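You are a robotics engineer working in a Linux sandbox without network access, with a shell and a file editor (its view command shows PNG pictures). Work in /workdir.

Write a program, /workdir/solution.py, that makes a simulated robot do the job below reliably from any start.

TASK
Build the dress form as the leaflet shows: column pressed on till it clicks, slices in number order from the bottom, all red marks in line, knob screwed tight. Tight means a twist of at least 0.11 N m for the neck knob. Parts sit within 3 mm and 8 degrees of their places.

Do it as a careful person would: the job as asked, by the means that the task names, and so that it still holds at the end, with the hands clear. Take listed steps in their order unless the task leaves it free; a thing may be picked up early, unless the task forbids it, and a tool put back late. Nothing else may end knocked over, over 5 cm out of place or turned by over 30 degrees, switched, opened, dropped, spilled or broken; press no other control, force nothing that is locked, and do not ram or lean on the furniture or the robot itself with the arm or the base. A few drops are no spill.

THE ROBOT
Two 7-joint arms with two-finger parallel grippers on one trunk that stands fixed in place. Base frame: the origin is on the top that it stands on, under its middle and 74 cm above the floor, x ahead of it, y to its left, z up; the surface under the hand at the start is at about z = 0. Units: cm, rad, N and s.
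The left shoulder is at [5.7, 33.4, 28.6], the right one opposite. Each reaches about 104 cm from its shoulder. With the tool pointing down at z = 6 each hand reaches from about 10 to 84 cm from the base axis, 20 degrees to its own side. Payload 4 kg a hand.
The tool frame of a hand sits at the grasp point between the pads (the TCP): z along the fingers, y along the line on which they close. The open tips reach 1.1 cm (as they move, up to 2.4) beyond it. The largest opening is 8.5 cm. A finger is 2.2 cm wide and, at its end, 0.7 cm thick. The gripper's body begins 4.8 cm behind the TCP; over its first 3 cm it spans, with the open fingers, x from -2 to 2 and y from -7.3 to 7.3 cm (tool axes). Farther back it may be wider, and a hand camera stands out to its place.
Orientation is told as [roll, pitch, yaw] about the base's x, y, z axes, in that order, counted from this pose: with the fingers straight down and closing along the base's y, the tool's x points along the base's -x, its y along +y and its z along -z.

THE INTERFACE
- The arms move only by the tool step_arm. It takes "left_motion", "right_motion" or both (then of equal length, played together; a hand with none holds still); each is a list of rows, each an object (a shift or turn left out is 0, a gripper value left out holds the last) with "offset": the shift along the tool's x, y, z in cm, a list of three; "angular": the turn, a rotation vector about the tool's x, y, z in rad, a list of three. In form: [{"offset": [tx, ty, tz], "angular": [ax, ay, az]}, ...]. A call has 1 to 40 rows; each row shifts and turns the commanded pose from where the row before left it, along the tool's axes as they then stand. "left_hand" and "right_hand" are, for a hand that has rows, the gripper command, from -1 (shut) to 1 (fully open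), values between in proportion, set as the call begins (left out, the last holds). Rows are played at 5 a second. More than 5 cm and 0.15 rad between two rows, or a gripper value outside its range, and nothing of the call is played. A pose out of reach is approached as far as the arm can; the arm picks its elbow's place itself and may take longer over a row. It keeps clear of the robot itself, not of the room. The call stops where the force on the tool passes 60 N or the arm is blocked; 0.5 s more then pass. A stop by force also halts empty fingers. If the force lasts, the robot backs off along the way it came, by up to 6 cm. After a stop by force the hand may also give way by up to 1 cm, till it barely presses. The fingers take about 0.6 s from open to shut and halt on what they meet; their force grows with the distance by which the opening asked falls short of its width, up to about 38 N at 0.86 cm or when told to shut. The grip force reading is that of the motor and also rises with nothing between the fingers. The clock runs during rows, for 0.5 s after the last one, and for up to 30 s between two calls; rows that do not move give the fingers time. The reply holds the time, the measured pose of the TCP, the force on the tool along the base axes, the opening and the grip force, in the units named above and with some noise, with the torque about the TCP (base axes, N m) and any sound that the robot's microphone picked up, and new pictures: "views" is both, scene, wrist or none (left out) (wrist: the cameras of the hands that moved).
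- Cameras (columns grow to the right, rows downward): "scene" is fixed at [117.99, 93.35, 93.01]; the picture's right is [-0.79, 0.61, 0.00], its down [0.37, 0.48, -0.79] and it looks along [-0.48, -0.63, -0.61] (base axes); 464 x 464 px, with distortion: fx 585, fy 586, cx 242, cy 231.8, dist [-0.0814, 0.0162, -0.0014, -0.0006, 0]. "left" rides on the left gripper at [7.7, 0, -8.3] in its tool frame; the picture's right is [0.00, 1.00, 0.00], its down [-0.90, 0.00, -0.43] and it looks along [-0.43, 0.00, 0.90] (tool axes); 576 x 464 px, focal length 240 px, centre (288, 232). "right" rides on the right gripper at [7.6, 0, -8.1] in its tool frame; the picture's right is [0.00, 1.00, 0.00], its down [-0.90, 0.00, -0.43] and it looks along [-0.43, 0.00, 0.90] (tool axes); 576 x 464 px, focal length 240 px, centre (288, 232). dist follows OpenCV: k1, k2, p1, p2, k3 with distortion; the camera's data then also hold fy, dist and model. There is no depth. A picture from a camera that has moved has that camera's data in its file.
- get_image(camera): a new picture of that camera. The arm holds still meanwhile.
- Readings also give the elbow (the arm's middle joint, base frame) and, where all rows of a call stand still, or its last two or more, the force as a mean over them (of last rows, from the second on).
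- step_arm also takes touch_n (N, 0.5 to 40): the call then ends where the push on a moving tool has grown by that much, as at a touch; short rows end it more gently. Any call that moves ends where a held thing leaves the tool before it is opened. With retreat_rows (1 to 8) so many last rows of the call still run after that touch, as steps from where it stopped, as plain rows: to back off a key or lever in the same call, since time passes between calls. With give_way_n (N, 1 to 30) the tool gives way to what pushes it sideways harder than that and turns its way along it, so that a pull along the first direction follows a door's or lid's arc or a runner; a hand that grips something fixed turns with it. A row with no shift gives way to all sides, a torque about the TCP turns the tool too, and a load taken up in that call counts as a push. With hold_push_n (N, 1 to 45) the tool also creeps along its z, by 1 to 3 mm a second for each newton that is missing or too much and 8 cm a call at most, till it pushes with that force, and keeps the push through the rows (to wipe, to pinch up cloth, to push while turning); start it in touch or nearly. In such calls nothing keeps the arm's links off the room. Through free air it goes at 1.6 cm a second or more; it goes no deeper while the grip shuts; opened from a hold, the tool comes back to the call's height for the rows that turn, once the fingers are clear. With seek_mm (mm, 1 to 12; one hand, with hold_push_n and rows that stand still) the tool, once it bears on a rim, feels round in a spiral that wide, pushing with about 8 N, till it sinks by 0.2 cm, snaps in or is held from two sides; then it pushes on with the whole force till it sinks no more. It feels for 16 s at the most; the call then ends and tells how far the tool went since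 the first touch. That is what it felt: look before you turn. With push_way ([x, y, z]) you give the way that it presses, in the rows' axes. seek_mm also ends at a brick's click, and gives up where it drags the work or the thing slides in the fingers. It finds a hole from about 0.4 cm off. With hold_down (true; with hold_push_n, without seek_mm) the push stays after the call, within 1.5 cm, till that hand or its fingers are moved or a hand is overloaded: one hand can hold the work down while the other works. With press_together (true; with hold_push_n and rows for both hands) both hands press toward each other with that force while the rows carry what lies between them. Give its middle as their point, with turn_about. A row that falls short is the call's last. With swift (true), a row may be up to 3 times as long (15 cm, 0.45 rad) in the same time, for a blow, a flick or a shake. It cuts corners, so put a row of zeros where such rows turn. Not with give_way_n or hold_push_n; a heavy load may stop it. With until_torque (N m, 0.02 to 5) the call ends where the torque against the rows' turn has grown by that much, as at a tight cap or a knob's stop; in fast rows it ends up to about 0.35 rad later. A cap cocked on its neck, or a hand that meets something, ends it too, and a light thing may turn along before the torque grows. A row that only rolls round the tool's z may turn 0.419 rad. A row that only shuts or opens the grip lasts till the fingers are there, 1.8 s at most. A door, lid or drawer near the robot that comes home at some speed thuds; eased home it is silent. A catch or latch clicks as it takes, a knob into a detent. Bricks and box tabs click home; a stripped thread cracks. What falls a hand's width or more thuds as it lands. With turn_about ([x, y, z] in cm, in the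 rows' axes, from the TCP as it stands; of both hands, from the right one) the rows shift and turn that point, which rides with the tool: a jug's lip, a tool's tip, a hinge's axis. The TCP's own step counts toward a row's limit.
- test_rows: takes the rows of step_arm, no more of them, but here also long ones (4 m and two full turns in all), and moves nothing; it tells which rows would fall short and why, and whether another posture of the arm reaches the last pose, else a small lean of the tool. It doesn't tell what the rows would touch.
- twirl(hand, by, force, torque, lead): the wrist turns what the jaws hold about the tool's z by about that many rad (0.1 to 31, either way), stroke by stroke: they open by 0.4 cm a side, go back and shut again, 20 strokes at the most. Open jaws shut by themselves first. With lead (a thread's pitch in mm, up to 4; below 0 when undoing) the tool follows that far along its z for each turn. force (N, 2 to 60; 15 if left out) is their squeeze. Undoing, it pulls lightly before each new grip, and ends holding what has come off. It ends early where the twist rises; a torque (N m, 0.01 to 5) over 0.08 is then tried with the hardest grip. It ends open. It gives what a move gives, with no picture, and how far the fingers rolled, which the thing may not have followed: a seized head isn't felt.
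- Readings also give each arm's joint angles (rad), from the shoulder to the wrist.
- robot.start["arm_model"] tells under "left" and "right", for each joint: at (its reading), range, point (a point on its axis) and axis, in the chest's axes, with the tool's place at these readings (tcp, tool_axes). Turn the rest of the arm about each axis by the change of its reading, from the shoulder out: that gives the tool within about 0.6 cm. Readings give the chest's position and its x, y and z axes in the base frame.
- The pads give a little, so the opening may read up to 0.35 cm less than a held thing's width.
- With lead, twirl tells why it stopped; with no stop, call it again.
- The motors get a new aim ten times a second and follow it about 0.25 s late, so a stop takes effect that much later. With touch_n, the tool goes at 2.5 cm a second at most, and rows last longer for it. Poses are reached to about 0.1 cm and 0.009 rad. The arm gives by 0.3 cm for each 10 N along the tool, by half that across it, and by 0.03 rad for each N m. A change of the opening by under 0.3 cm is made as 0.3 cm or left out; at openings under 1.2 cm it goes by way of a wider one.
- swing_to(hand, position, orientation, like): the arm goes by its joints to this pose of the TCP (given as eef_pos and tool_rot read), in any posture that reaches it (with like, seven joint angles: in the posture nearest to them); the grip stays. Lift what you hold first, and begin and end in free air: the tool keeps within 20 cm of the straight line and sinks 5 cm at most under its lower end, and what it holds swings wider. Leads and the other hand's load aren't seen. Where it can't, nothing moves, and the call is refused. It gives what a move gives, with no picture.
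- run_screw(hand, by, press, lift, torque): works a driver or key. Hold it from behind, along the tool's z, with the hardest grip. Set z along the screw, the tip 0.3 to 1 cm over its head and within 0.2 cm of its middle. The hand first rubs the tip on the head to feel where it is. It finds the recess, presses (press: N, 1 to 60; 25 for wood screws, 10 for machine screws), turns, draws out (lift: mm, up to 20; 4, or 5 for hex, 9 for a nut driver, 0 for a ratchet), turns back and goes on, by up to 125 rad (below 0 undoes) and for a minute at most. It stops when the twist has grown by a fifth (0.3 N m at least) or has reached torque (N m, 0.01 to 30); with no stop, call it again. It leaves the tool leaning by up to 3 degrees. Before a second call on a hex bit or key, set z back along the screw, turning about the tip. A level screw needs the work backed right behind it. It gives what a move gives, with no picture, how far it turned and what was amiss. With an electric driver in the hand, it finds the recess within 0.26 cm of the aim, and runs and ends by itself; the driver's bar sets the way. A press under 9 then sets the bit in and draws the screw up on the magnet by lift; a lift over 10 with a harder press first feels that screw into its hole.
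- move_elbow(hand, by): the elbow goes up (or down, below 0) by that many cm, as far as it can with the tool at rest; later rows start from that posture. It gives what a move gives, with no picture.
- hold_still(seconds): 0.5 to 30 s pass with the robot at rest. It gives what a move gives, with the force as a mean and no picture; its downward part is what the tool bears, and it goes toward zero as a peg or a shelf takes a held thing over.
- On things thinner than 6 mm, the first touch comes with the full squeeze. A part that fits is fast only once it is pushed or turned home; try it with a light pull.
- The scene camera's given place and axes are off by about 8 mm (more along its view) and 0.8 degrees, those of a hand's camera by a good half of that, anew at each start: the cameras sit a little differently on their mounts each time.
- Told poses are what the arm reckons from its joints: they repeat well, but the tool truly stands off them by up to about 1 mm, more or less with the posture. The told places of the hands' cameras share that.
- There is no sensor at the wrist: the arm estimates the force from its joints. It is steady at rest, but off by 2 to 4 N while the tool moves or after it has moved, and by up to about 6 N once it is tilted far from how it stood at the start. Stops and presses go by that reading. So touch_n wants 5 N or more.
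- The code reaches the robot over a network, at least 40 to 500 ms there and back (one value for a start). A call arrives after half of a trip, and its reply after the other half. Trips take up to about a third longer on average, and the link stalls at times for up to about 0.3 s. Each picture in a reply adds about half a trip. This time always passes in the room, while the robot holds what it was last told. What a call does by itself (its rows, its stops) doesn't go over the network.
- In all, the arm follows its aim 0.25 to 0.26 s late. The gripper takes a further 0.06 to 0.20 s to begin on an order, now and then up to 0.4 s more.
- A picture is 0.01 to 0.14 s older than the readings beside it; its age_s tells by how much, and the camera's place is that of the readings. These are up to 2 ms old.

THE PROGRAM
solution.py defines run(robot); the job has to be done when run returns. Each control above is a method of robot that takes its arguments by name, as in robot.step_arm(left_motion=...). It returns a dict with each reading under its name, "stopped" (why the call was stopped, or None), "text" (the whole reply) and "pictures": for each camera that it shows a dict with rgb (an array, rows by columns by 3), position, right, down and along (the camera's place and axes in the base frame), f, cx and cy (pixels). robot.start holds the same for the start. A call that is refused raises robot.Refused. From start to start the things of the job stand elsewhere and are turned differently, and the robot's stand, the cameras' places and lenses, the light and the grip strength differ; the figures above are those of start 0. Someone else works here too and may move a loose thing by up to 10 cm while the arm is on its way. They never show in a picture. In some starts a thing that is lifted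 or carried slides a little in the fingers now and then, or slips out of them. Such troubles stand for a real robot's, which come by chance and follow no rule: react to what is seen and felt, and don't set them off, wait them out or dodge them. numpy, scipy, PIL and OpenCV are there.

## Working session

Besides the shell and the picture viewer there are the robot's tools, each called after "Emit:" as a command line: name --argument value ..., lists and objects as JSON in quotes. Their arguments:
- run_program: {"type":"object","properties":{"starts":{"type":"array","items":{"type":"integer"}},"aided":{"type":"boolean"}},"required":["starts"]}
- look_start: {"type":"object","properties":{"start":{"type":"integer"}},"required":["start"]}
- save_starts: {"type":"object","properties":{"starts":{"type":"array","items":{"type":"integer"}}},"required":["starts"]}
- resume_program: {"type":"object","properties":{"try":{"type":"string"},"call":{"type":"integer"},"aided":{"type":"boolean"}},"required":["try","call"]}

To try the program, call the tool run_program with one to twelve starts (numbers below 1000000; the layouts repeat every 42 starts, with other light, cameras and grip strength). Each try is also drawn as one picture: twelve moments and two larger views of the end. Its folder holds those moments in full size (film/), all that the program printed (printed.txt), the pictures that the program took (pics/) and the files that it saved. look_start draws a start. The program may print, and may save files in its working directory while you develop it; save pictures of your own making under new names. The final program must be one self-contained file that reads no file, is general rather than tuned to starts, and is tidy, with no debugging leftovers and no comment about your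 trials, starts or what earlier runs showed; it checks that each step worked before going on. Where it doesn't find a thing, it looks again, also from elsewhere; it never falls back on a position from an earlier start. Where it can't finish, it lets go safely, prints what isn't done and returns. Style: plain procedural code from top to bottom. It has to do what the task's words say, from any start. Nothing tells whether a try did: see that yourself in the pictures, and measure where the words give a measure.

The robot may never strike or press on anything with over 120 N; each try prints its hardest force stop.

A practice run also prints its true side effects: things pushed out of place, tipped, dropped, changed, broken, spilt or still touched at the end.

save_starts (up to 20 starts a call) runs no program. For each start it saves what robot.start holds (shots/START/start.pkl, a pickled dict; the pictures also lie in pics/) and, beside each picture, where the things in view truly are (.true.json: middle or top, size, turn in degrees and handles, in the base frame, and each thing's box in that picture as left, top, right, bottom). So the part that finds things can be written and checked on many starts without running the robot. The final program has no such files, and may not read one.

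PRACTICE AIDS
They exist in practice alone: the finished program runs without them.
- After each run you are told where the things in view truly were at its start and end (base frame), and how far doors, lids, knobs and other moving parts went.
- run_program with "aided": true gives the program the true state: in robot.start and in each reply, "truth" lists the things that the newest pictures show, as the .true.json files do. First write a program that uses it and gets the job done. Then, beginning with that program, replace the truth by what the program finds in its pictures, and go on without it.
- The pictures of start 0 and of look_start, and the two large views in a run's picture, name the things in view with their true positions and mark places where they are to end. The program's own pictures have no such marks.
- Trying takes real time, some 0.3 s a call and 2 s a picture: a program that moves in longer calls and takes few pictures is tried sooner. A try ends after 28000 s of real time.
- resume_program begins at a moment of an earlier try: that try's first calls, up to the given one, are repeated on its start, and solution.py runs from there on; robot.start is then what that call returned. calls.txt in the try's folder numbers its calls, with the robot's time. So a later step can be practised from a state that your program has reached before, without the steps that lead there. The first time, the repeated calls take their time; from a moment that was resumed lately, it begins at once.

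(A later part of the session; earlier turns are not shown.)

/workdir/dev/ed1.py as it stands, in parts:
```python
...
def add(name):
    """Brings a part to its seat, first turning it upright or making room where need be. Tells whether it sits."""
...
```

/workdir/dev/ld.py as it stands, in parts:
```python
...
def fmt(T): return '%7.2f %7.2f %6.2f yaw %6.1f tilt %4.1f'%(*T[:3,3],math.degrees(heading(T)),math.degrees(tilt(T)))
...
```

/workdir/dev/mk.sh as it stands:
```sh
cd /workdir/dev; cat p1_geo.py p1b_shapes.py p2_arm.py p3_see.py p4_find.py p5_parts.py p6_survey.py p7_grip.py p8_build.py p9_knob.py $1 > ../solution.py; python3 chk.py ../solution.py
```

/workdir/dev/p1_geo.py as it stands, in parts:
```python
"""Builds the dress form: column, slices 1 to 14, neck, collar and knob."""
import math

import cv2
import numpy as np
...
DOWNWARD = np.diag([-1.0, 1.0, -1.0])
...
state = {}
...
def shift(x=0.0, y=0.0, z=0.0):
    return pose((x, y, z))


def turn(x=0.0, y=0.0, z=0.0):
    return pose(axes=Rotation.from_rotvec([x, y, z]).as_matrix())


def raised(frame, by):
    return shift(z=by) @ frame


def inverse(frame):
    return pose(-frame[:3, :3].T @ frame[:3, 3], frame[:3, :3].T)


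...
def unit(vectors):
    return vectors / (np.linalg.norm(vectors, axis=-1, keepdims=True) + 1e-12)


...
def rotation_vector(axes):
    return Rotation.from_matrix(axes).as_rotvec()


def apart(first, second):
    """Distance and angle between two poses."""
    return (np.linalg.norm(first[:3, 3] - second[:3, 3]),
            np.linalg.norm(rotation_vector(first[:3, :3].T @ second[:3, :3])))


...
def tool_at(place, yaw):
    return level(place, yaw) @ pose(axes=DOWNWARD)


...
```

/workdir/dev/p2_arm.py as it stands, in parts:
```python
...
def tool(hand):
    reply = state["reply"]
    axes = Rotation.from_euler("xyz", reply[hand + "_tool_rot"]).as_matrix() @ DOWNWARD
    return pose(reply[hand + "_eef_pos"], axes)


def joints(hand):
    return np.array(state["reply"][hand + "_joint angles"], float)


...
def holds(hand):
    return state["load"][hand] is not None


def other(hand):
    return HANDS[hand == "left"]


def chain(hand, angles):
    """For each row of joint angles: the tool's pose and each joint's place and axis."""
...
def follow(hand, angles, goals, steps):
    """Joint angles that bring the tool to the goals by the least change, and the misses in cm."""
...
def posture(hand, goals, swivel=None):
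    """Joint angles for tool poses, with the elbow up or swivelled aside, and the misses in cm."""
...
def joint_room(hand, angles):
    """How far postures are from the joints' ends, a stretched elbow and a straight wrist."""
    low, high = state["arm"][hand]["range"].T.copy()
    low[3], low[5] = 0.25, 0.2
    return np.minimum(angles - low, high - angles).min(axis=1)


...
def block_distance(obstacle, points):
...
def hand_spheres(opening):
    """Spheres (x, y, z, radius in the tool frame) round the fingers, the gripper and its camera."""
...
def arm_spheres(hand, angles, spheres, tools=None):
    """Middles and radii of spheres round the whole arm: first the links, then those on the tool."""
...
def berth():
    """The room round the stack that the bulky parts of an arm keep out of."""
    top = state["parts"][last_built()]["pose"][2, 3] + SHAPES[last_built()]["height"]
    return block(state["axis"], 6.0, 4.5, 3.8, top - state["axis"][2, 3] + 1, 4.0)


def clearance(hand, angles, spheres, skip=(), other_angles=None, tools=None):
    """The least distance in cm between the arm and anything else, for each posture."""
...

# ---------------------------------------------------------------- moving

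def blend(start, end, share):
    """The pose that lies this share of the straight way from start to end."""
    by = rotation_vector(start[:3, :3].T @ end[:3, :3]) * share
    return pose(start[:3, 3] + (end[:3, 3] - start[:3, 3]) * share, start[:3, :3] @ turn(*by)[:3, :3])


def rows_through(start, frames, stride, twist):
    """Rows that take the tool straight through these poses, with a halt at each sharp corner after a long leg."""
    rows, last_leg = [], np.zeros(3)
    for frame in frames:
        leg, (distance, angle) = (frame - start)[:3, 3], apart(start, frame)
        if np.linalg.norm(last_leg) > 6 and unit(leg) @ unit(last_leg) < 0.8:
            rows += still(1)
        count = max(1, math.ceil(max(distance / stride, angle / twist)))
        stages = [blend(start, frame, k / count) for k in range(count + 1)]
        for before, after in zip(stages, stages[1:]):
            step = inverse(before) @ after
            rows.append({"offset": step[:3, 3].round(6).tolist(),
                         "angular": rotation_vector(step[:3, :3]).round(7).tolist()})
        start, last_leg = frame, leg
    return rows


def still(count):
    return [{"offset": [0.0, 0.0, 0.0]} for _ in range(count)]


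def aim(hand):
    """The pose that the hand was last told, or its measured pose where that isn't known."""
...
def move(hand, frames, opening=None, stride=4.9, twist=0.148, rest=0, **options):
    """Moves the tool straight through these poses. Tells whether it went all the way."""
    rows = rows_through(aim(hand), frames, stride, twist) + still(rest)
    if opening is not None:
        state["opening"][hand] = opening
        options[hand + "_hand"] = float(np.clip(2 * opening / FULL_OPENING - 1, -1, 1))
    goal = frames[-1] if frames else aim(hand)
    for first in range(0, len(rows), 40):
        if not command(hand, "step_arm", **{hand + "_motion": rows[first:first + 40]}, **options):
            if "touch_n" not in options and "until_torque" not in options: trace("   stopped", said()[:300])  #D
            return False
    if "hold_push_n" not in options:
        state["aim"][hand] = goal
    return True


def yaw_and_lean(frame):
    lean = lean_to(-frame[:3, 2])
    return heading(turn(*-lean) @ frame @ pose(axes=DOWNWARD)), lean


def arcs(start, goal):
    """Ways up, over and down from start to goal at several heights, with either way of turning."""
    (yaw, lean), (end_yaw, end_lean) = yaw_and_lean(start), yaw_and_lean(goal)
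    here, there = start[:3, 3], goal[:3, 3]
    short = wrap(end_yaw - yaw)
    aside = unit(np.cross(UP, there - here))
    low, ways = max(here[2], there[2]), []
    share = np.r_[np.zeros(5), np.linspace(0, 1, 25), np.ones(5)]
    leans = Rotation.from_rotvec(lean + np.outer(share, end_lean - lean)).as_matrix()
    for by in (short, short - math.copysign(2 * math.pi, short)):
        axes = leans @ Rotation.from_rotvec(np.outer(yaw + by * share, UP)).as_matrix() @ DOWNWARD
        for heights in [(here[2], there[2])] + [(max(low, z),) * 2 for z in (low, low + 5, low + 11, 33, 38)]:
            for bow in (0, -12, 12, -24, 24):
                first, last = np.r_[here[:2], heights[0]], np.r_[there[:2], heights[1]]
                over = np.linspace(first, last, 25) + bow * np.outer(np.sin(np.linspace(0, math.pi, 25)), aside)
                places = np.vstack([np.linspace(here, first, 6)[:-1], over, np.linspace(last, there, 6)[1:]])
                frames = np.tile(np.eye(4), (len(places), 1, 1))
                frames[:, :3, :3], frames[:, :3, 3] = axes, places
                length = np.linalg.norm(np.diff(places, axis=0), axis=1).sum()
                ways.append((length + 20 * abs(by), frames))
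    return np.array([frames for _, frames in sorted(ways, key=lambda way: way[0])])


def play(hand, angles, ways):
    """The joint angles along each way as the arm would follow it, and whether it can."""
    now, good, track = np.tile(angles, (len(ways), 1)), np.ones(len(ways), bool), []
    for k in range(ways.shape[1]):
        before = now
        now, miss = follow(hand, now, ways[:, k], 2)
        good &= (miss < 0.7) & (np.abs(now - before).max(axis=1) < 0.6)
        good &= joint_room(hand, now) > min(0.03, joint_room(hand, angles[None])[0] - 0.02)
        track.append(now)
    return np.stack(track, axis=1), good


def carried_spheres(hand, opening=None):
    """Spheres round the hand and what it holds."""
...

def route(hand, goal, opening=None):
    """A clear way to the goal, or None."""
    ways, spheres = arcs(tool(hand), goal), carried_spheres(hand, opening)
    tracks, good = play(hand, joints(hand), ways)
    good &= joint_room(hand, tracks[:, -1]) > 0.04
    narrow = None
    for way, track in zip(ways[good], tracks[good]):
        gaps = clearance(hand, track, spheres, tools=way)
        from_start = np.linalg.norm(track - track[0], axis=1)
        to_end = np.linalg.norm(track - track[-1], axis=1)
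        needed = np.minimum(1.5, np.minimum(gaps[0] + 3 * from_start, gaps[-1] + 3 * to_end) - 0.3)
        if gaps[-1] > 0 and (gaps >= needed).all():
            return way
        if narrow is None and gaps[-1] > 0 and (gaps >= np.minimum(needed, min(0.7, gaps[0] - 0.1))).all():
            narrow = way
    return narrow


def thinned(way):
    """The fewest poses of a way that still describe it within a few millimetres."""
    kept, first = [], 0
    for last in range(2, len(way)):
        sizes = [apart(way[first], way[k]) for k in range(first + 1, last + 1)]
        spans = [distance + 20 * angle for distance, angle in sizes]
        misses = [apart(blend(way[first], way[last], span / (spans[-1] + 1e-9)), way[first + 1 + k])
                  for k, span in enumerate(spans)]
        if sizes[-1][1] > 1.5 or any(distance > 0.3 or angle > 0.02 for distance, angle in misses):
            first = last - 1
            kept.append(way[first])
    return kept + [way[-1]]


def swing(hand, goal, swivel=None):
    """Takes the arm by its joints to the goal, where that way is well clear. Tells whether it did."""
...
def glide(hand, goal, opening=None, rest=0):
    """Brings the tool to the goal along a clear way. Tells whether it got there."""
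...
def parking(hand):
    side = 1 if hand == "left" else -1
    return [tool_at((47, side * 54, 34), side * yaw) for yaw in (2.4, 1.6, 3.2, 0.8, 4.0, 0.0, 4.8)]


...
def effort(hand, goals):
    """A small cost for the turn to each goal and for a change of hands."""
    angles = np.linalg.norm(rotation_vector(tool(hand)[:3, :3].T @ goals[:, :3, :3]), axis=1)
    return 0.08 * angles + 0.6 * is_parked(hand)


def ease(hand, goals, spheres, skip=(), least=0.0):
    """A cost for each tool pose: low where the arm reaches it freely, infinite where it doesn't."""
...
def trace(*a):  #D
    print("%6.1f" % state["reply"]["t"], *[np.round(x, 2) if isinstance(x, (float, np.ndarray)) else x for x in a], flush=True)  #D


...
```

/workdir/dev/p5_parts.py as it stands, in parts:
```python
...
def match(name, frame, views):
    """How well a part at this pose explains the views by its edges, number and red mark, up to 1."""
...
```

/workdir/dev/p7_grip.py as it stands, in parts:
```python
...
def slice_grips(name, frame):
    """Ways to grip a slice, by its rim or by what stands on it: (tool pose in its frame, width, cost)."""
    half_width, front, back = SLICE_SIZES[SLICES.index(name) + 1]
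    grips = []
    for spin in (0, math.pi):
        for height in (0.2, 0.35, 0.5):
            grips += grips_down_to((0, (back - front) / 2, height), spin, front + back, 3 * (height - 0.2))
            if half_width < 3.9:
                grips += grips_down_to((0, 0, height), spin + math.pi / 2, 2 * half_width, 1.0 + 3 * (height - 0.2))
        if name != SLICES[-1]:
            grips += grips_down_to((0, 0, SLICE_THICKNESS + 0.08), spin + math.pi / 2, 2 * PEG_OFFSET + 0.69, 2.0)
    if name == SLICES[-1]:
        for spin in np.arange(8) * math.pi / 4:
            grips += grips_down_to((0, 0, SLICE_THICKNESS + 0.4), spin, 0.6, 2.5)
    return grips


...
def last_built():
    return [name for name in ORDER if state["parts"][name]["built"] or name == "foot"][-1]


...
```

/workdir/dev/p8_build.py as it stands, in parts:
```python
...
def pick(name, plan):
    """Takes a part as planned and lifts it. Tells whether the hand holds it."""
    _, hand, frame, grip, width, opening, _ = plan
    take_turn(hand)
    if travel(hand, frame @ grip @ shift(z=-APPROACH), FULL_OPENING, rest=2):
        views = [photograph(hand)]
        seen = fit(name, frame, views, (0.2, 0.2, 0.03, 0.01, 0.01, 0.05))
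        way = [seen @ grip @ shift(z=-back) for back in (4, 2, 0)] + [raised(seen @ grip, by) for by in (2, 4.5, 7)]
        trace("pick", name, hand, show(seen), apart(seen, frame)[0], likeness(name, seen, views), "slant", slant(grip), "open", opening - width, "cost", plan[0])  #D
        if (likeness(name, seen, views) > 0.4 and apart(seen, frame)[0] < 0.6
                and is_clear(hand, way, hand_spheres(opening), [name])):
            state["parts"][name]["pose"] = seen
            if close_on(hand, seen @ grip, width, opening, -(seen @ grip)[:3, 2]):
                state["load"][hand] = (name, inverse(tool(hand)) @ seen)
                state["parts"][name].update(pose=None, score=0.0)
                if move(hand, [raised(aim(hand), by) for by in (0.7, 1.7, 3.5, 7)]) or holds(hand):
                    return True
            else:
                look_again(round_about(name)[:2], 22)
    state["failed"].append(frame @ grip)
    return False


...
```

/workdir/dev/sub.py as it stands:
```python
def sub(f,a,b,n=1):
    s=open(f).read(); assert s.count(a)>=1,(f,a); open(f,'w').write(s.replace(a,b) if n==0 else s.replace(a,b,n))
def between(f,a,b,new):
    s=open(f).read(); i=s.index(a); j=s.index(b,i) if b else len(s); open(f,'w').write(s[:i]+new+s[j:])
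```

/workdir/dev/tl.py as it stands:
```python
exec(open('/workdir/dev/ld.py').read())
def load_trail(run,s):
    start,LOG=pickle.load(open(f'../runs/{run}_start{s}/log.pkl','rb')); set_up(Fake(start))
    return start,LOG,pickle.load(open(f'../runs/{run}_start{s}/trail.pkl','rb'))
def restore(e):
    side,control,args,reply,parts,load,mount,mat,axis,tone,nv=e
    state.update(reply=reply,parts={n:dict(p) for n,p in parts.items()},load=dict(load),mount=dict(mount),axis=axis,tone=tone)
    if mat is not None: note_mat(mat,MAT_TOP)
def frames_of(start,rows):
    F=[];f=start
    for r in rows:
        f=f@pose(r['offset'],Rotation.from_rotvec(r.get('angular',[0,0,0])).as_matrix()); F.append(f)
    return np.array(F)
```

```bash
cd /workdir/dev; cat sub.py; cat > ed10.py <<'EOF'
from sub import *
f='p2_arm.py'
between(f,'def rows_through(','def still(count)','''def row_between(before, after):
    step = inverse(before) @ after
    return {"offset": step[:3, 3].round(6).tolist(), "angular": rotation_vector(step[:3, :3]).round(7).tolist()}


def rows_through(hand, frames, stride, twist):
    """Rows that take the tool straight through these poses.

    They are short enough for each joint to keep up, and halt at each sharp corner after a long leg.
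    """
    start, angles, rows, last_leg = aim(hand), joints(hand)[None], [], np.zeros(3)
    for frame in frames:
        leg, (distance, angle) = (frame - start)[:3, 3], apart(start, frame)
        if np.linalg.norm(last_leg) > 6 and unit(leg) @ unit(last_leg) < 0.8:
            rows += still(1)
        shares = np.linspace(0, 1, 1 + max(1, math.ceil(max(distance / stride, angle / twist))))
        for first, last in zip(shares, shares[1:]):
            before, (angles, _) = angles, follow(hand, angles, blend(start, frame, last)[None], 2)
            count = np.clip(math.ceil(np.abs(angles - before).max() / JOINT_STEP), 1, 5)
            stages = [blend(start, frame, share) for share in np.linspace(first, last, count + 1)]
            rows += list(map(row_between, stages, stages[1:]))
        start, last_leg = frame, leg
    return rows


''')
sub(f,'''# ---------------------------------------------------------------- moving
''','''# ---------------------------------------------------------------- moving

JOINT_STEP = 0.17

''')
sub(f,'''    rows = rows_through(aim(hand), frames, stride, twist) + still(rest)
''','''    rows, start = rows_through(hand, frames, stride, twist) + still(rest), aim(hand)
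''')
sub(f,'''    goal = frames[-1] if frames else aim(hand)
''','''    goal = frames[-1] if frames else start
''')
sub(f,'''        state["aim"][hand] = goal
''','''        at_rest_in_air = rest and apart(start, goal)[0] > 2
        state["aim"][hand] = blend(goal, tool(hand), 0.5) if at_rest_in_air else goal
''')
sub(f,'''def arcs(start, goal):
    """Ways up, over and down from start to goal at several heights, with either way of turning."""
    (yaw, lean), (end_yaw, end_lean) = yaw_and_lean(start), yaw_and_lean(goal)
    here, there = start[:3, 3], goal[:3, 3]
''','''def arcs(hand, goal):
    """Ways up, over and down to the goal at several heights, with either way of turning."""
    (yaw, lean), (end_yaw, end_lean) = yaw_and_lean(tool(hand)), yaw_and_lean(goal)
    here, there = tool(hand)[:3, 3], goal[:3, 3]
''')
sub(f,'''def play(hand, angles, ways):''','''def sweeps(hand, goal):
    """Ways to the goal on which the joints turn evenly: the arm draws in or up, swings round and reaches out."""
    shoulder, ways = state["arm"][hand]["points"][0], []
    tucks = posture(hand, np.array([tool_at((shoulder[0] + reach, shoulder[1], height), 0) for reach, height
                                    in ((60, 33), (48, 38), (48, 22), (36, 30), (72, 18))]))[0]
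    for rise in (2, 6, 12):
        ends = np.array([tool(hand), raised(tool(hand), rise), raised(goal, rise), goal])
        first, last = follow(hand, joints(hand)[None], ends[1:2], 4)[0][0], posture(hand, ends[2:3])[0][0]
        for tuck, depth, lead in [(tucks[0], 0, 0.3)] + list(product(tucks, (0.5, 1), (0, 0.3))):
            corners = np.array([first + (last - first) * share for share in (0, lead, 1 - lead, 1)])
            corners[1:3, 1:6] += depth * (tuck[1:6] - corners[1:3, 1:6])
            track = np.vstack([np.linspace(a, b, 15)[1:] for a, b in zip(corners, corners[1:])])
            frames = np.r_[np.linspace(*ends[:2], 4), chain(hand, track[:-1])[0], np.linspace(*ends[2:], 4)]
            ways.append((np.linalg.norm(np.diff(frames[:, :3, 3], axis=0), axis=1).sum(), frames))
    return np.array([frames for _, frames in sorted(ways, key=lambda way: way[0])])


def play(hand, angles, ways):''')
between(f,'def route(hand','def thinned(','''def route(hand, goal, opening=None):
    """A clear way to the goal, or None."""
    spheres, narrow = carried_spheres(hand, opening), None
    for family in (arcs, sweeps):
        ways = family(hand, goal)
        tracks, good = play(hand, joints(hand), ways)
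        good &= joint_room(hand, tracks[:, -1]) > 0.04
        for way, track in zip(ways[good], tracks[good]):
            gaps = clearance(hand, track, spheres, tools=way)
            from_start = np.linalg.norm(track - track[0], axis=1)
            to_end = np.linalg.norm(track - track[-1], axis=1)
            needed = np.minimum(1.5, np.minimum(gaps[0] + 3 * from_start, gaps[-1] + 3 * to_end) - 0.3)
            if gaps[-1] > 0 and (gaps >= needed).all():
                if family is sweeps: trace("   sweep", hand, joints(hand), track[-1], gaps.min())  #D
                return way
            if narrow is None and gaps[-1] > 0 and (gaps >= np.minimum(needed, min(0.7, gaps[0] - 0.1))).all():
                narrow = way
    return narrow


''')
sub('p1_geo.py','import math\n','import math\nfrom itertools import product\n')
sub('p7_grip.py','SLICE_THICKNESS + 0.08)','SLICE_THICKNESS - 0.02)')
sub('p8_build.py','''                state["load"][hand] = (name, inverse(tool(hand)) @ seen)
''','''                in_hand = inverse(tool(hand)) @ seen
                state["load"][hand] = (name, shift(y=(inverse(grip) - in_hand)[1, 3]) @ in_hand)
''')
EOF
python3 ed10.py; sh mk.sh; grep -n "rows_through\|arcs(" p*.py; grep -n "shut" ../runs/016_start6/printed.txt | sed -n 9,18p; grep -B3 -A3 "close_on failed" ../runs/016_start6/printed.txt | cut -c1-220
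```

```text
def sub(f,a,b,n=1):
    s=open(f).read(); assert s.count(a)>=1,(f,a); open(f,'w').write(s.replace(a,b) if n==0 else s.replace(a,b,n))
def between(f,a,b,new):
    s=open(f).read(); i=s.index(a); j=s.index(b,i) if b else len(s); open(f,'w').write(s[:i]+new+s[j:])
unused: ['slice_shape', 'label'] dups: []
p2_arm.py:206:def rows_through(hand, frames, stride, twist):
p2_arm.py:271:    rows, start = rows_through(hand, frames, stride, twist) + still(rest), aim(hand)
p2_arm.py:291:def arcs(hand, goal):
72: 388.1    shut 3.95 3.92 31.6 [-1.97 -0.73 -0.21] [0.0, 0.9, 1.2]
79: 419.0    shut 6.27 6.28 31.5 [-0.36  0.55 -0.12] [-0.2, 0.0, 0.1]
86: 445.6    shut 4.79 4.77 31.4 [-0.72  0.46 -0.53] [1.3, 0.7, -0.3]
93: 472.6    shut 5.43 5.42 31.7 [ 0.92 -0.08  0.61] [0.1, 0.9, 0.6]
101: 502.7    shut 5.77 5.73 32.0 [-0.12 -0.47  0.68] [-0.5, 1.2, 1.5]
108: 532.3    shut 0.0 3.29 25.7 [-0.2   0.61 -0.07] [0.3, 1.7, 0.0]
112: 565.0    shut 0.0 3.29 24.6 [ 0.16 -0.06  0.52] [1.4, 1.2, 0.0]
118: 601.4    shut 3.33 3.29 31.9 [-0.21 -0.1  -0.55] [1.2, 0.9, 2.1]
125: 627.6    shut 4.56 4.54 32.0 [-1.66  0.73 -0.54] [0.7, 1.0, 1.9]
132: 651.6    shut 3.81 3.79 31.6 [-0.91  0.8   0.09] [0.4, 0.8, 2.1]
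 517.7    placed [51.56 7.19 18.14 yaw 90.7 tilt 0.0] [-0.09  0.61  0.4 ] 0.93
 527.2 pick slice 11 left [50.23 -4.38 1.25 yaw -26.5 tilt 0.5] 0.03 0.89 slant 0.3 open 1.2 cost 3.21
 532.3    shut 0.0 3.29 25.7 [-0.2   0.61 -0.07] [0.3, 1.7, 0.0]
 533.8    close_on failed [-1.1  -2.09  7.53] 
 550.4 looked again 2 []
 559.7 pick slice 11 left [50.16 -4.43 1.29 yaw -26.3 tilt 0.5] 0.06 0.9 slant 0.12 open 1.2 cost 6.21
 565.0    shut 0.0 3.29 24.6 [ 0.16 -0.06  0.52] [1.4, 1.2, 0.0]
 566.5    close_on failed [-0.84 -0.96  8.62] 
 574.5    elbow left -0.79 -0.06 (np.float64(0.022003314470185723), np.float64(0.0049999987999993336))
 587.0    elbow left 0.87 0.31 (np.float64(0.05407217569903132), np.float64(0.004479330838875381))
 587.0 looked again 2 []
```

```bash
cd /workdir/dev; sed -i 's/SLICE_THICKNESS - 0.02)/SLICE_THICKNESS - 0.06)/' p7_grip.py; cat > t48.py <<'EOF'
exec(open('/workdir/dev/tl.py').read())
import re
rng=np.random.default_rng(0)
_sw=sweeps
seen=set()
for s in (1,2,3,4,9,15,16,18):
    start,LOG,T=load_trail('016',s)
    for line in open(f'../runs/016_start{s}/printed.txt'):
        m=re.match(r'\s*([\d.]+) no glide (\w+) \[(.*?)\] \[(.*?)\]',line)
        if not m or (s,m[1]) in seen: continue
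        seen.add((s,m[1]))
        t=float(m[1]); hand=m[2]
        k=max(i for i,e in enumerate(T) if e[3]['t']<=t+0.06)
        restore(T[k]); state['opening'][hand]=8.5
        place=np.array([float(x) for x in m[4].split()])
        # random goals at that place + elsewhere
        goals=[]
        for i in range(60):
            p=place if i<30 else np.r_[rng.uniform(35,70),rng.uniform(-25,25),rng.uniform(8,30)]
            lean=rng.normal(size=2)*rng.choice([0,0.4])
            goals.append(shift(*p)@turn(*lean)@tool_at((0,0,0),rng.uniform(-3.14,3.14)))
        goals=np.array(goals)
        c=ease(hand,goals,carried_spheres(hand),least=0.3)
        goals=goals[np.isfinite(c)]; goals=goals[np.linspace(0,len(goals)-1,min(len(goals),10)).astype(int)]
        a=b=0; t0=time.time()
        for g in goals:
            sweeps=arcs; r=route(hand,g) is not None; a+=r
            if not r: sweeps=_sw; trace=lambda *a:None; b+=route(hand,g) is not None
        print(s,t,hand,'goals',len(goals),'arcs',a,'sweeps add',b,'time',round(time.time()-t0,1),flush=True)
EOF
OMP_NUM_THREADS=1 python3 t48.py
```

```text
1 125.8 right goals 10 arcs 0 sweeps add 10 time 4.3
1 1067.8 right goals 10 arcs 10 sweeps add 0 time 1.3
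2 750.2 right goals 10 arcs 3 sweeps add 0 time 14.9
3 142.1 left goals 10 arcs 10 sweeps add 0 time 0.8
4 376.6 right goals 10 arcs 9 sweeps add 1 time 1.4
4 588.4 right goals 10 arcs 10 sweeps add 0 time 1.0
4 607.8 right goals 10 arcs 0 sweeps add 10 time 5.4
4 776.8 right goals 10 arcs 4 sweeps add 0 time 13.6
9 565.4 right goals 10 arcs 10 sweeps add 0 time 1.2
9 738.5 right goals 10 arcs 2 sweeps add 0 time 18.3
15 547.0 left goals 10 arcs 4 sweeps add 6 time 5.1
15 877.8 right goals 10 arcs 10 sweeps add 0 time 1.3
16 127.4 left goals 10 arcs 10 sweeps add 0 time 1.0
18 648.2 right goals 10 arcs 10 sweeps add 0 time 1.2
18 768.7 right goals 10 arcs 9 sweeps add 0 time 1.5
```

```bash
cd /workdir/dev; cat > t49.py <<'EOF'
exec(open('/workdir/dev/tl.py').read())
def why(hand,angles,spheres,tools):
    middles, radii = arm_spheres(hand, angles, spheres, tools); out={}
    for n,o in state['fixtures'].items(): out[n]=(block_distance(o,middles[:,6:])-radii[6:]).min(axis=1)
    out['leafarm']=(block_distance(state["fixtures"]["leaflet"], middles[:, 2:12]) - 5.5).min(axis=1)
    out['berth']=(block_distance(berth(), middles[:, radii > 1.8]) - radii[radii > 1.8]).min(axis=1)
    out['shoulder']=(np.linalg.norm(middles[:, 12:] - middles[:, :1], axis=2) - radii[12:] - 7).min(axis=1)
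    theirs, tr = arm_spheres(other(hand), joints(other(hand))[None], hand_spheres(3.5))
    big,tb=radii>1.8,tr>1.8
    out['other']=(np.linalg.norm(middles[:, big, None] - theirs[0, tb], axis=3)- radii[big, None] - tr[tb] - 1.0).min(axis=(1,2))
    n=min(out,key=lambda n:out[n].min()); return n,out[n].min().round(1),out[n].argmin()
for s,t,hand,p in ((2,750.2,'right',(56.5,-8.7,9.1)),(4,776.8,'right',(47,-54,34)),(9,738.5,'right',(58.1,-7.5,8.9))):
    start,LOG,T=load_trail('016',s)
    k=max(i for i,e in enumerate(T) if e[3]['t']<=t+0.06)
    restore(T[k]); print(s,'mat',fmt(state['mat']),joints(hand),'top',state['parts'][last_built()]['pose'][:3,3], chain(hand,joints(hand)[None])[1][0,[1,3,5]].round(0))
    goal=tool_at(p,-1.0); spheres=carried_spheres(hand)
    for fam in (arcs,sweeps):
        ways=fam(hand,goal); tracks,good=play(hand,joints(hand),ways)
        print('  ',fam.__name__,len(ways),good.sum())
        print('    ',[why(hand,tr,spheres,w) for w,tr in zip(ways[good],tracks[good])][:60:2])
EOF
OMP_NUM_THREADS=1 python3 t49.py | sed 's/np.float64//g; s/np.int64//g'
```

```text
2 mat   43.73    4.32   0.00 yaw   44.9 tilt  0.0 [ 1.4    1.031  0.225  0.822 -0.293  1.183  0.637] top [45.624  6.125 26.1  ] [[  7. -33.  29.]
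 [ 13.   3.  50.]
 [ 22.  31.  42.]]
   arcs 60 16
     [('berth', (-8.2), (21)), ('berth', (-3.4), (25)), ('berth', (-3.4), (25)), ('berth', (-6.4), (21)), ('berth', (-4.2), (23)), ('leaflet', (-1.2), (18)), ('other', (-2.1), (5)), ('other', (-0.6), (5))]
   sweeps 63 57
     [('berth', (-5.7), (30)), ('berth', (-4.6), (31)), ('berth', (-3.7), (40)), ('berth', (-4.0), (39)), ('berth', (-5.9), (30)), ('berth', (-4.6), (27)), ('berth', (-5.5), (26)), ('berth', (-2.8), (41)), ('berth', (-5.5), (26)), ('berth', (-1.3), (41)), ('other', (-1.1), (3)), ('berth', (-4.6), (27)), ('other', (-2.0), (3)), ('other', (-3.7), (16)), ('other', (-2.0), (3)), ('other', (-3.0), (15)), ('berth', (-4.1), (26)), ('berth', (-1.8), (41)), ('berth', (-1.6), (42)), ('other', (-3.7), (14)), ('other', (-1.1), (3)), ('other', (-2.0), (3)), ('other', (-4.2), (10)), ('berth', (-4.6), (27)), ('other', (-1.7), (7)), ('other', (-6.0), (12)), ('other', (-1.5), (6)), ('other', (-3.6), (8)), ('other', (-3.1), (6))]
4 mat   47.32    0.80   0.00 yaw   45.0 tilt  0.0 [ 1.141  0.787 -0.517  1.454  0.422  1.016 -0.449] top [49.09   2.636 26.1  ] [[  6. -33.  29.]
 [ 19.  -6.  59.]
 [ 13.  20.  42.]]
   arcs 60 25
     [('leaflet', (-2.6), (22)), ('leaflet', (-0.4), (26)), ('berth', (-5.6), (14)), ('other', (0.2), (2)), ('other', (0.2), (2)), ('other', (0.2), (2)), ('other', (0.2), (2)), ('other', (0.2), (2)), ('other', (0.2), (2)), ('other', (0.2), (2)), ('other', (0.2), (2)), ('other', (0.2), (2)), ('other', (0.2), (2))]
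   sweeps 63 56
     [('other', (0.3), (3)), ('leaflet', (-0.1), (29)), ('leaflet', (-1.2), (28)), ('berth', (-1.6), (13)), ('berth', (-0.2), (15)), ('other', (0.3), (3)), ('berth', (-2.1), (21)), ('leaflet', (-1.2), (28)), ('berth', (-2.2), (17)), ('other', (0.3), (1)), ('berth', (-2.5), (15)), ('other', (0.3), (3)), ('other', (0.4), (3)), ('other', (0.4), (3)), ('other', (0.3), (1)), ('other', (0.3), (3)), ('other', (0.4), (3)), ('berth', (-0.8), (21)), ('leaflet', (-1.2), (28)), ('berth', (-1.3), (16)), ('other', (0.4), (3)), ('other', (0.3), (1)), ('berth', (-5.9), (22)), ('other', (0.4), (3)), ('berth', (-5.6), (18)), ('other', (0.4), (3)), ('other', (0.4), (3)), ('other', (0.3), (1))]
9 mat   43.79    4.27   0.00 yaw   44.9 tilt  0.0 [ 1.309  1.129 -0.024  0.681 -0.255  1.192  1.115] top [45.57   5.941 26.1  ] [[  7. -33.  29.]
 [ 16.   4.  47.]
 [ 23.  33.  39.]]
   arcs 60 15
     [('berth', (-8.7), (22)), ('berth', (-3.2), (23)), ('berth', (-4.7), (25)), ('berth', (-7.0), (22)), ('berth', (-3.2), (23)), ('other', (-1.5), (7)), ('other', (-3.5), (6)), ('other', (-4.7), (6))]
   sweeps 63 56
     [('berth', (-6.1), (29)), ('berth', (-5.1), (32)), ('berth', (-3.6), (27)), ('berth', (-6.0), (29)), ('berth', (-3.1), (33)), ('berth', (-5.1), (32)), ('berth', (-2.4), (31)), ('berth', (-2.6), (41)), ('berth', (-6.0), (26)), ('berth', (-0.6), (40)), ('berth', (-4.4), (30)), ('other', (-1.5), (3)), ('other', (-2.7), (3)), ('other', (-2.7), (3)), ('other', (-2.7), (3)), ('other', (-4.5), (16)), ('other', (-3.6), (7)), ('other', (-2.7), (3)), ('berth', (-2.1), (41)), ('other', (-4.5), (14)), ('other', (-5.5), (15)), ('other', (-3.6), (6)), ('other', (-6.1), (10)), ('other', (-3.4), (8)), ('other', (-5.5), (9)), ('other', (-3.3), (5)), ('other', (-4.5), (9)), ('other', (-6.1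), (6))]
```

```bash
cd /workdir/dev; cat > t50.py <<'EOF'
exec(open('/workdir/dev/tl.py').read())
trace=lambda *a:None
def teleport(hand,way):
    (track,),_=play(hand,joints(hand),way[None]); r=state['reply']=dict(state['reply'])
    r[hand+'_joint angles']=track[-1]; r[hand+'_eef_pos']=way[-1][:3,3]; r[hand+'_tool_rot']=Rotation.from_matrix(way[-1][:3,:3]@DOWNWARD).as_euler('xyz')
for s,t,hand,p in ((2,750.2,'right',(56.5,-8.7,9.1)),(4,776.8,'right',(47,-54,34)),(9,738.5,'right',(58.1,-7.5,8.9))):
    start,LOG,T=load_trail('016',s)
    k=max(i for i,e in enumerate(T) if e[3]['t']<=t+0.06)
    restore(T[k]); goal=tool_at(p,-1.0); spheres=carried_spheres(hand); yaw=yaw_and_lean(tool(hand))[0]
    print(s,'axis',state['axis'][:2,3],'yaw',yaw,'direct',route(hand,goal) is not None, ease(hand,goal[None],spheres))
    frames=np.array([tool_at(pl,yaw) for pl in product((30,45,60),(-30,-10,10,30),(14,32))])
    c=ease(hand,frames,spheres,least=2)
    for f,cc in zip(frames,c):
        if not np.isfinite(cc): continue
        restore(T[k]); t0=time.time(); w=route(hand,f)
        if w is not None:
            teleport(hand,w); print('   ',f[:3,3],'leg2',route(hand,goal) is not None,round(time.time()-t0,1))
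        else: print('   ',f[:3,3],'-',round(time.time()-t0,1))
EOF
OMP_NUM_THREADS=1 python3 t50.py
```

```text
2 axis [45.636  6.073] yaw -1.3058517292084653 direct False [0.]
    [ 30. -10.  32.] leg2 True 0.3
    [30. 10. 14.] leg2 True 0.5
    [30. 10. 32.] leg2 True 0.3
    [30. 30. 14.] leg2 True 0.5
    [ 45. -30.  32.] leg2 True 0.3
    [ 45. -10.  32.] leg2 True 0.3
    [45. 10. 32.] leg2 True 0.3
    [ 60. -30.  14.] leg2 True 0.3
    [ 60. -30.  32.] leg2 True 0.3
    [ 60. -10.  14.] leg2 True 2.0
    [ 60. -10.  32.] leg2 True 1.3
4 axis [49.11   2.565] yaw -1.834 direct False [0.]
    [ 30. -10.  14.] leg2 True 0.3
    [ 30. -10.  32.] leg2 True 0.3
    [30. 10. 14.] leg2 True 0.3
    [30. 10. 32.] leg2 True 0.3
    [30. 30. 14.] leg2 True 0.6
    [ 45. -30.  32.] leg2 True 0.3
    [ 45. -10.  32.] leg2 True 0.3
    [45. 10. 32.] leg2 True 0.3
    [ 60. -30.  14.] leg2 True 2.2
    [ 60. -30.  32.] leg2 True 0.2
    [ 60. -10.  14.] - 2.1
    [ 60. -10.  32.] leg2 True 0.2
    [60. 10. 14.] leg2 True 0.7
9 axis [45.522  6.042] yaw -0.7882494358194228 direct False [0.]
    [ 30. -10.  32.] leg2 True 1.8
    [30. 10. 14.] leg2 True 0.6
    [30. 10. 32.] leg2 True 0.4
    [30. 30. 14.] leg2 True 0.5
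    [ 45. -30.  32.] - 1.4
    [ 45. -10.  14.] - 1.8
    [ 45. -10.  32.] - 1.6
    [45. 10. 32.] leg2 True 0.3
    [ 60. -30.  14.] - 1.5
    [ 60. -30.  32.] - 1.3
    [ 60. -10.  14.] - 1.7
    [ 60. -10.  32.] leg2 True 1.2
    [60. 10. 14.] - 1.3
```

```bash
cd /workdir/dev; cat > ed11.py <<'EOF'
from sub import *
f='p2_arm.py'
between(f,'def travel(','def parking(','''def stopovers(hand, goal):
    """A few poses in open air by which the hand may get to the goal, the handiest first."""
    places, yaw = np.array(list(product((30, 45, 60), (-30, -10, 10, 30), (14, 32)))), yaw_and_lean(tool(hand))[0]
    frames = np.array([tool_at(place, yaw + by) for by in (0, -1.5, 1.5) for place in places])
    there, on = (np.linalg.norm(frames[:, :3, 3] - end[:3, 3], axis=1) for end in (tool(hand), goal))
    costs = (ease(hand, frames, carried_spheres(hand), least=2) + 5 * effort(hand, frames)
             + 0.05 * there + 0.03 * on + 9 * (there < 8))
    return [frames[k] for k in np.argsort(costs)[:6] if np.isfinite(costs[k])]


def travel(hand, goal, opening=None, rest=0):
    """Like glide, but where that fails it tries again from a stopover, then by a swing to above the goal."""
    loaded = holds(hand)
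    arrived = glide(hand, goal, opening, rest)
    if not arrived: trace("no glide", hand, joints(hand), goal[:3, 3].round(1), yaw_and_lean(goal), ease(hand, goal[None], carried_spheres(hand, opening), least=-0.1))  #D
    for height in (22, 34) if np.isfinite(ease(hand, goal[None], carried_spheres(hand, opening), least=-0.1)[0]) else ():
        if not arrived and holds(hand) == loaded and any(glide(hand, spot) for spot in stopovers(hand, goal)):
            trace("   stopover", tool(hand)[:3, 3])  #D
            arrived = (glide(hand, goal, opening, rest)
                       or swing(hand, raised(goal, max(0, height - goal[2, 3]))) and glide(hand, goal, opening, rest))
    return arrived and holds(hand) == loaded


''')
EOF
python3 ed11.py; sh mk.sh; cat > t51.py <<'EOF'
exec(open('/workdir/dev/tl.py').read())
import re
_tr=trace
def teleport(hand,way):
    (track,),_=play(hand,joints(hand),way[None]); r=state['reply']=dict(state['reply'])
    r[hand+'_joint angles']=track[-1]; r[hand+'_eef_pos']=way[-1][:3,3]; r[hand+'_tool_rot']=Rotation.from_matrix(way[-1][:3,:3]@DOWNWARD).as_euler('xyz')
ROWS=[]
def move(hand,frames,opening=None,rest=0):
    state['aim'][hand]=None
    rows=rows_through(hand,frames,4.9,0.148); F=frames_of(tool(hand),rows); ROWS.append(len(rows))
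    assert apart(F[-1],frames[-1])[0]<0.01
    assert max(np.linalg.norm(r['offset']) for r in rows)<=5 and max(np.linalg.norm(r.get('angular',0)) for r in rows)<=0.15
    teleport(hand,F); return True
def command(*a,**k): return False
trace=lambda *a:None
rng=np.random.default_rng(0)
for s,t,hand in ((2,750.2,'right'),(4,776.8,'right'),(9,738.5,'right'),(1,125.8,'right'),(4,607.8,'right'),(15,547.0,'left')):
    start,LOG,T=load_trail('016',s)
    k=max(i for i,e in enumerate(T) if e[3]['t']<=t+0.06)
    restore(T[k]); goals=[]
    for i in range(40):
        p=np.r_[rng.uniform(35,70),rng.uniform(-25,25),rng.uniform(8,14)]
        goals.append(shift(*p)@turn(*rng.normal(size=2)*rng.choice([0,0.4]))@tool_at((0,0,0),rng.uniform(-3.14,3.14)))
    goals=np.array(goals); goals=goals[np.isfinite(ease(hand,goals,carried_spheres(hand),least=0.3))][:8]
    res=[]
    for g in goals:
        restore(T[k]); ROWS.clear(); t0=time.time(); ok=travel(hand,g); res.append((bool(ok),list(ROWS),round(time.time()-t0,1)))
    print(s,t,res,flush=True)
EOF
OMP_NUM_THREADS=1 python3 t51.py
```

```text
unused: ['slice_shape', 'label'] dups: []
2 750.2 [(True, [32], 2.0), (True, [3, 28], 2.9), (True, [3, 36], 4.0), (True, [21], 1.9), (True, [3, 20], 2.3), (True, [3, 22], 2.1), (True, [15], 2.2), (True, [12], 0.2)]
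4 776.8 [(True, [7], 0.3), (True, [22], 0.2), (True, [4, 26], 3.0), (True, [4, 13, 15], 3.3), (True, [9], 0.3), (True, [4, 19], 2.7), (True, [4, 26], 2.5), (True, [12], 0.2)]
9 738.5 [(True, [4, 19], 2.1), (True, [4, 25], 2.3), (True, [4, 23], 3.5), (True, [4, 30], 2.3), (True, [4, 44], 2.8), (True, [4, 45], 2.5), (True, [4, 34], 2.6), (True, [4, 34], 2.4)]
1 125.8 [(True, [26], 0.4), (True, [25], 0.4), (True, [25], 0.4), (True, [27], 0.4), (True, [38], 0.4), (True, [34], 0.4), (True, [29], 0.4), (True, [36], 0.2)]
4 607.8 [(True, [50], 0.5), (True, [61], 0.6), (True, [48], 0.4), (True, [43], 0.7), (True, [45], 0.5), (True, [47], 0.5), (True, [38], 0.4), (True, [45], 0.5)]
15 547.0 [(True, [16], 0.2), (True, [12], 0.2), (True, [14], 0.2), (True, [32], 0.4), (True, [21], 0.3), (True, [27], 0.3), (True, [42], 0.5), (True, [11], 0.2)]
```

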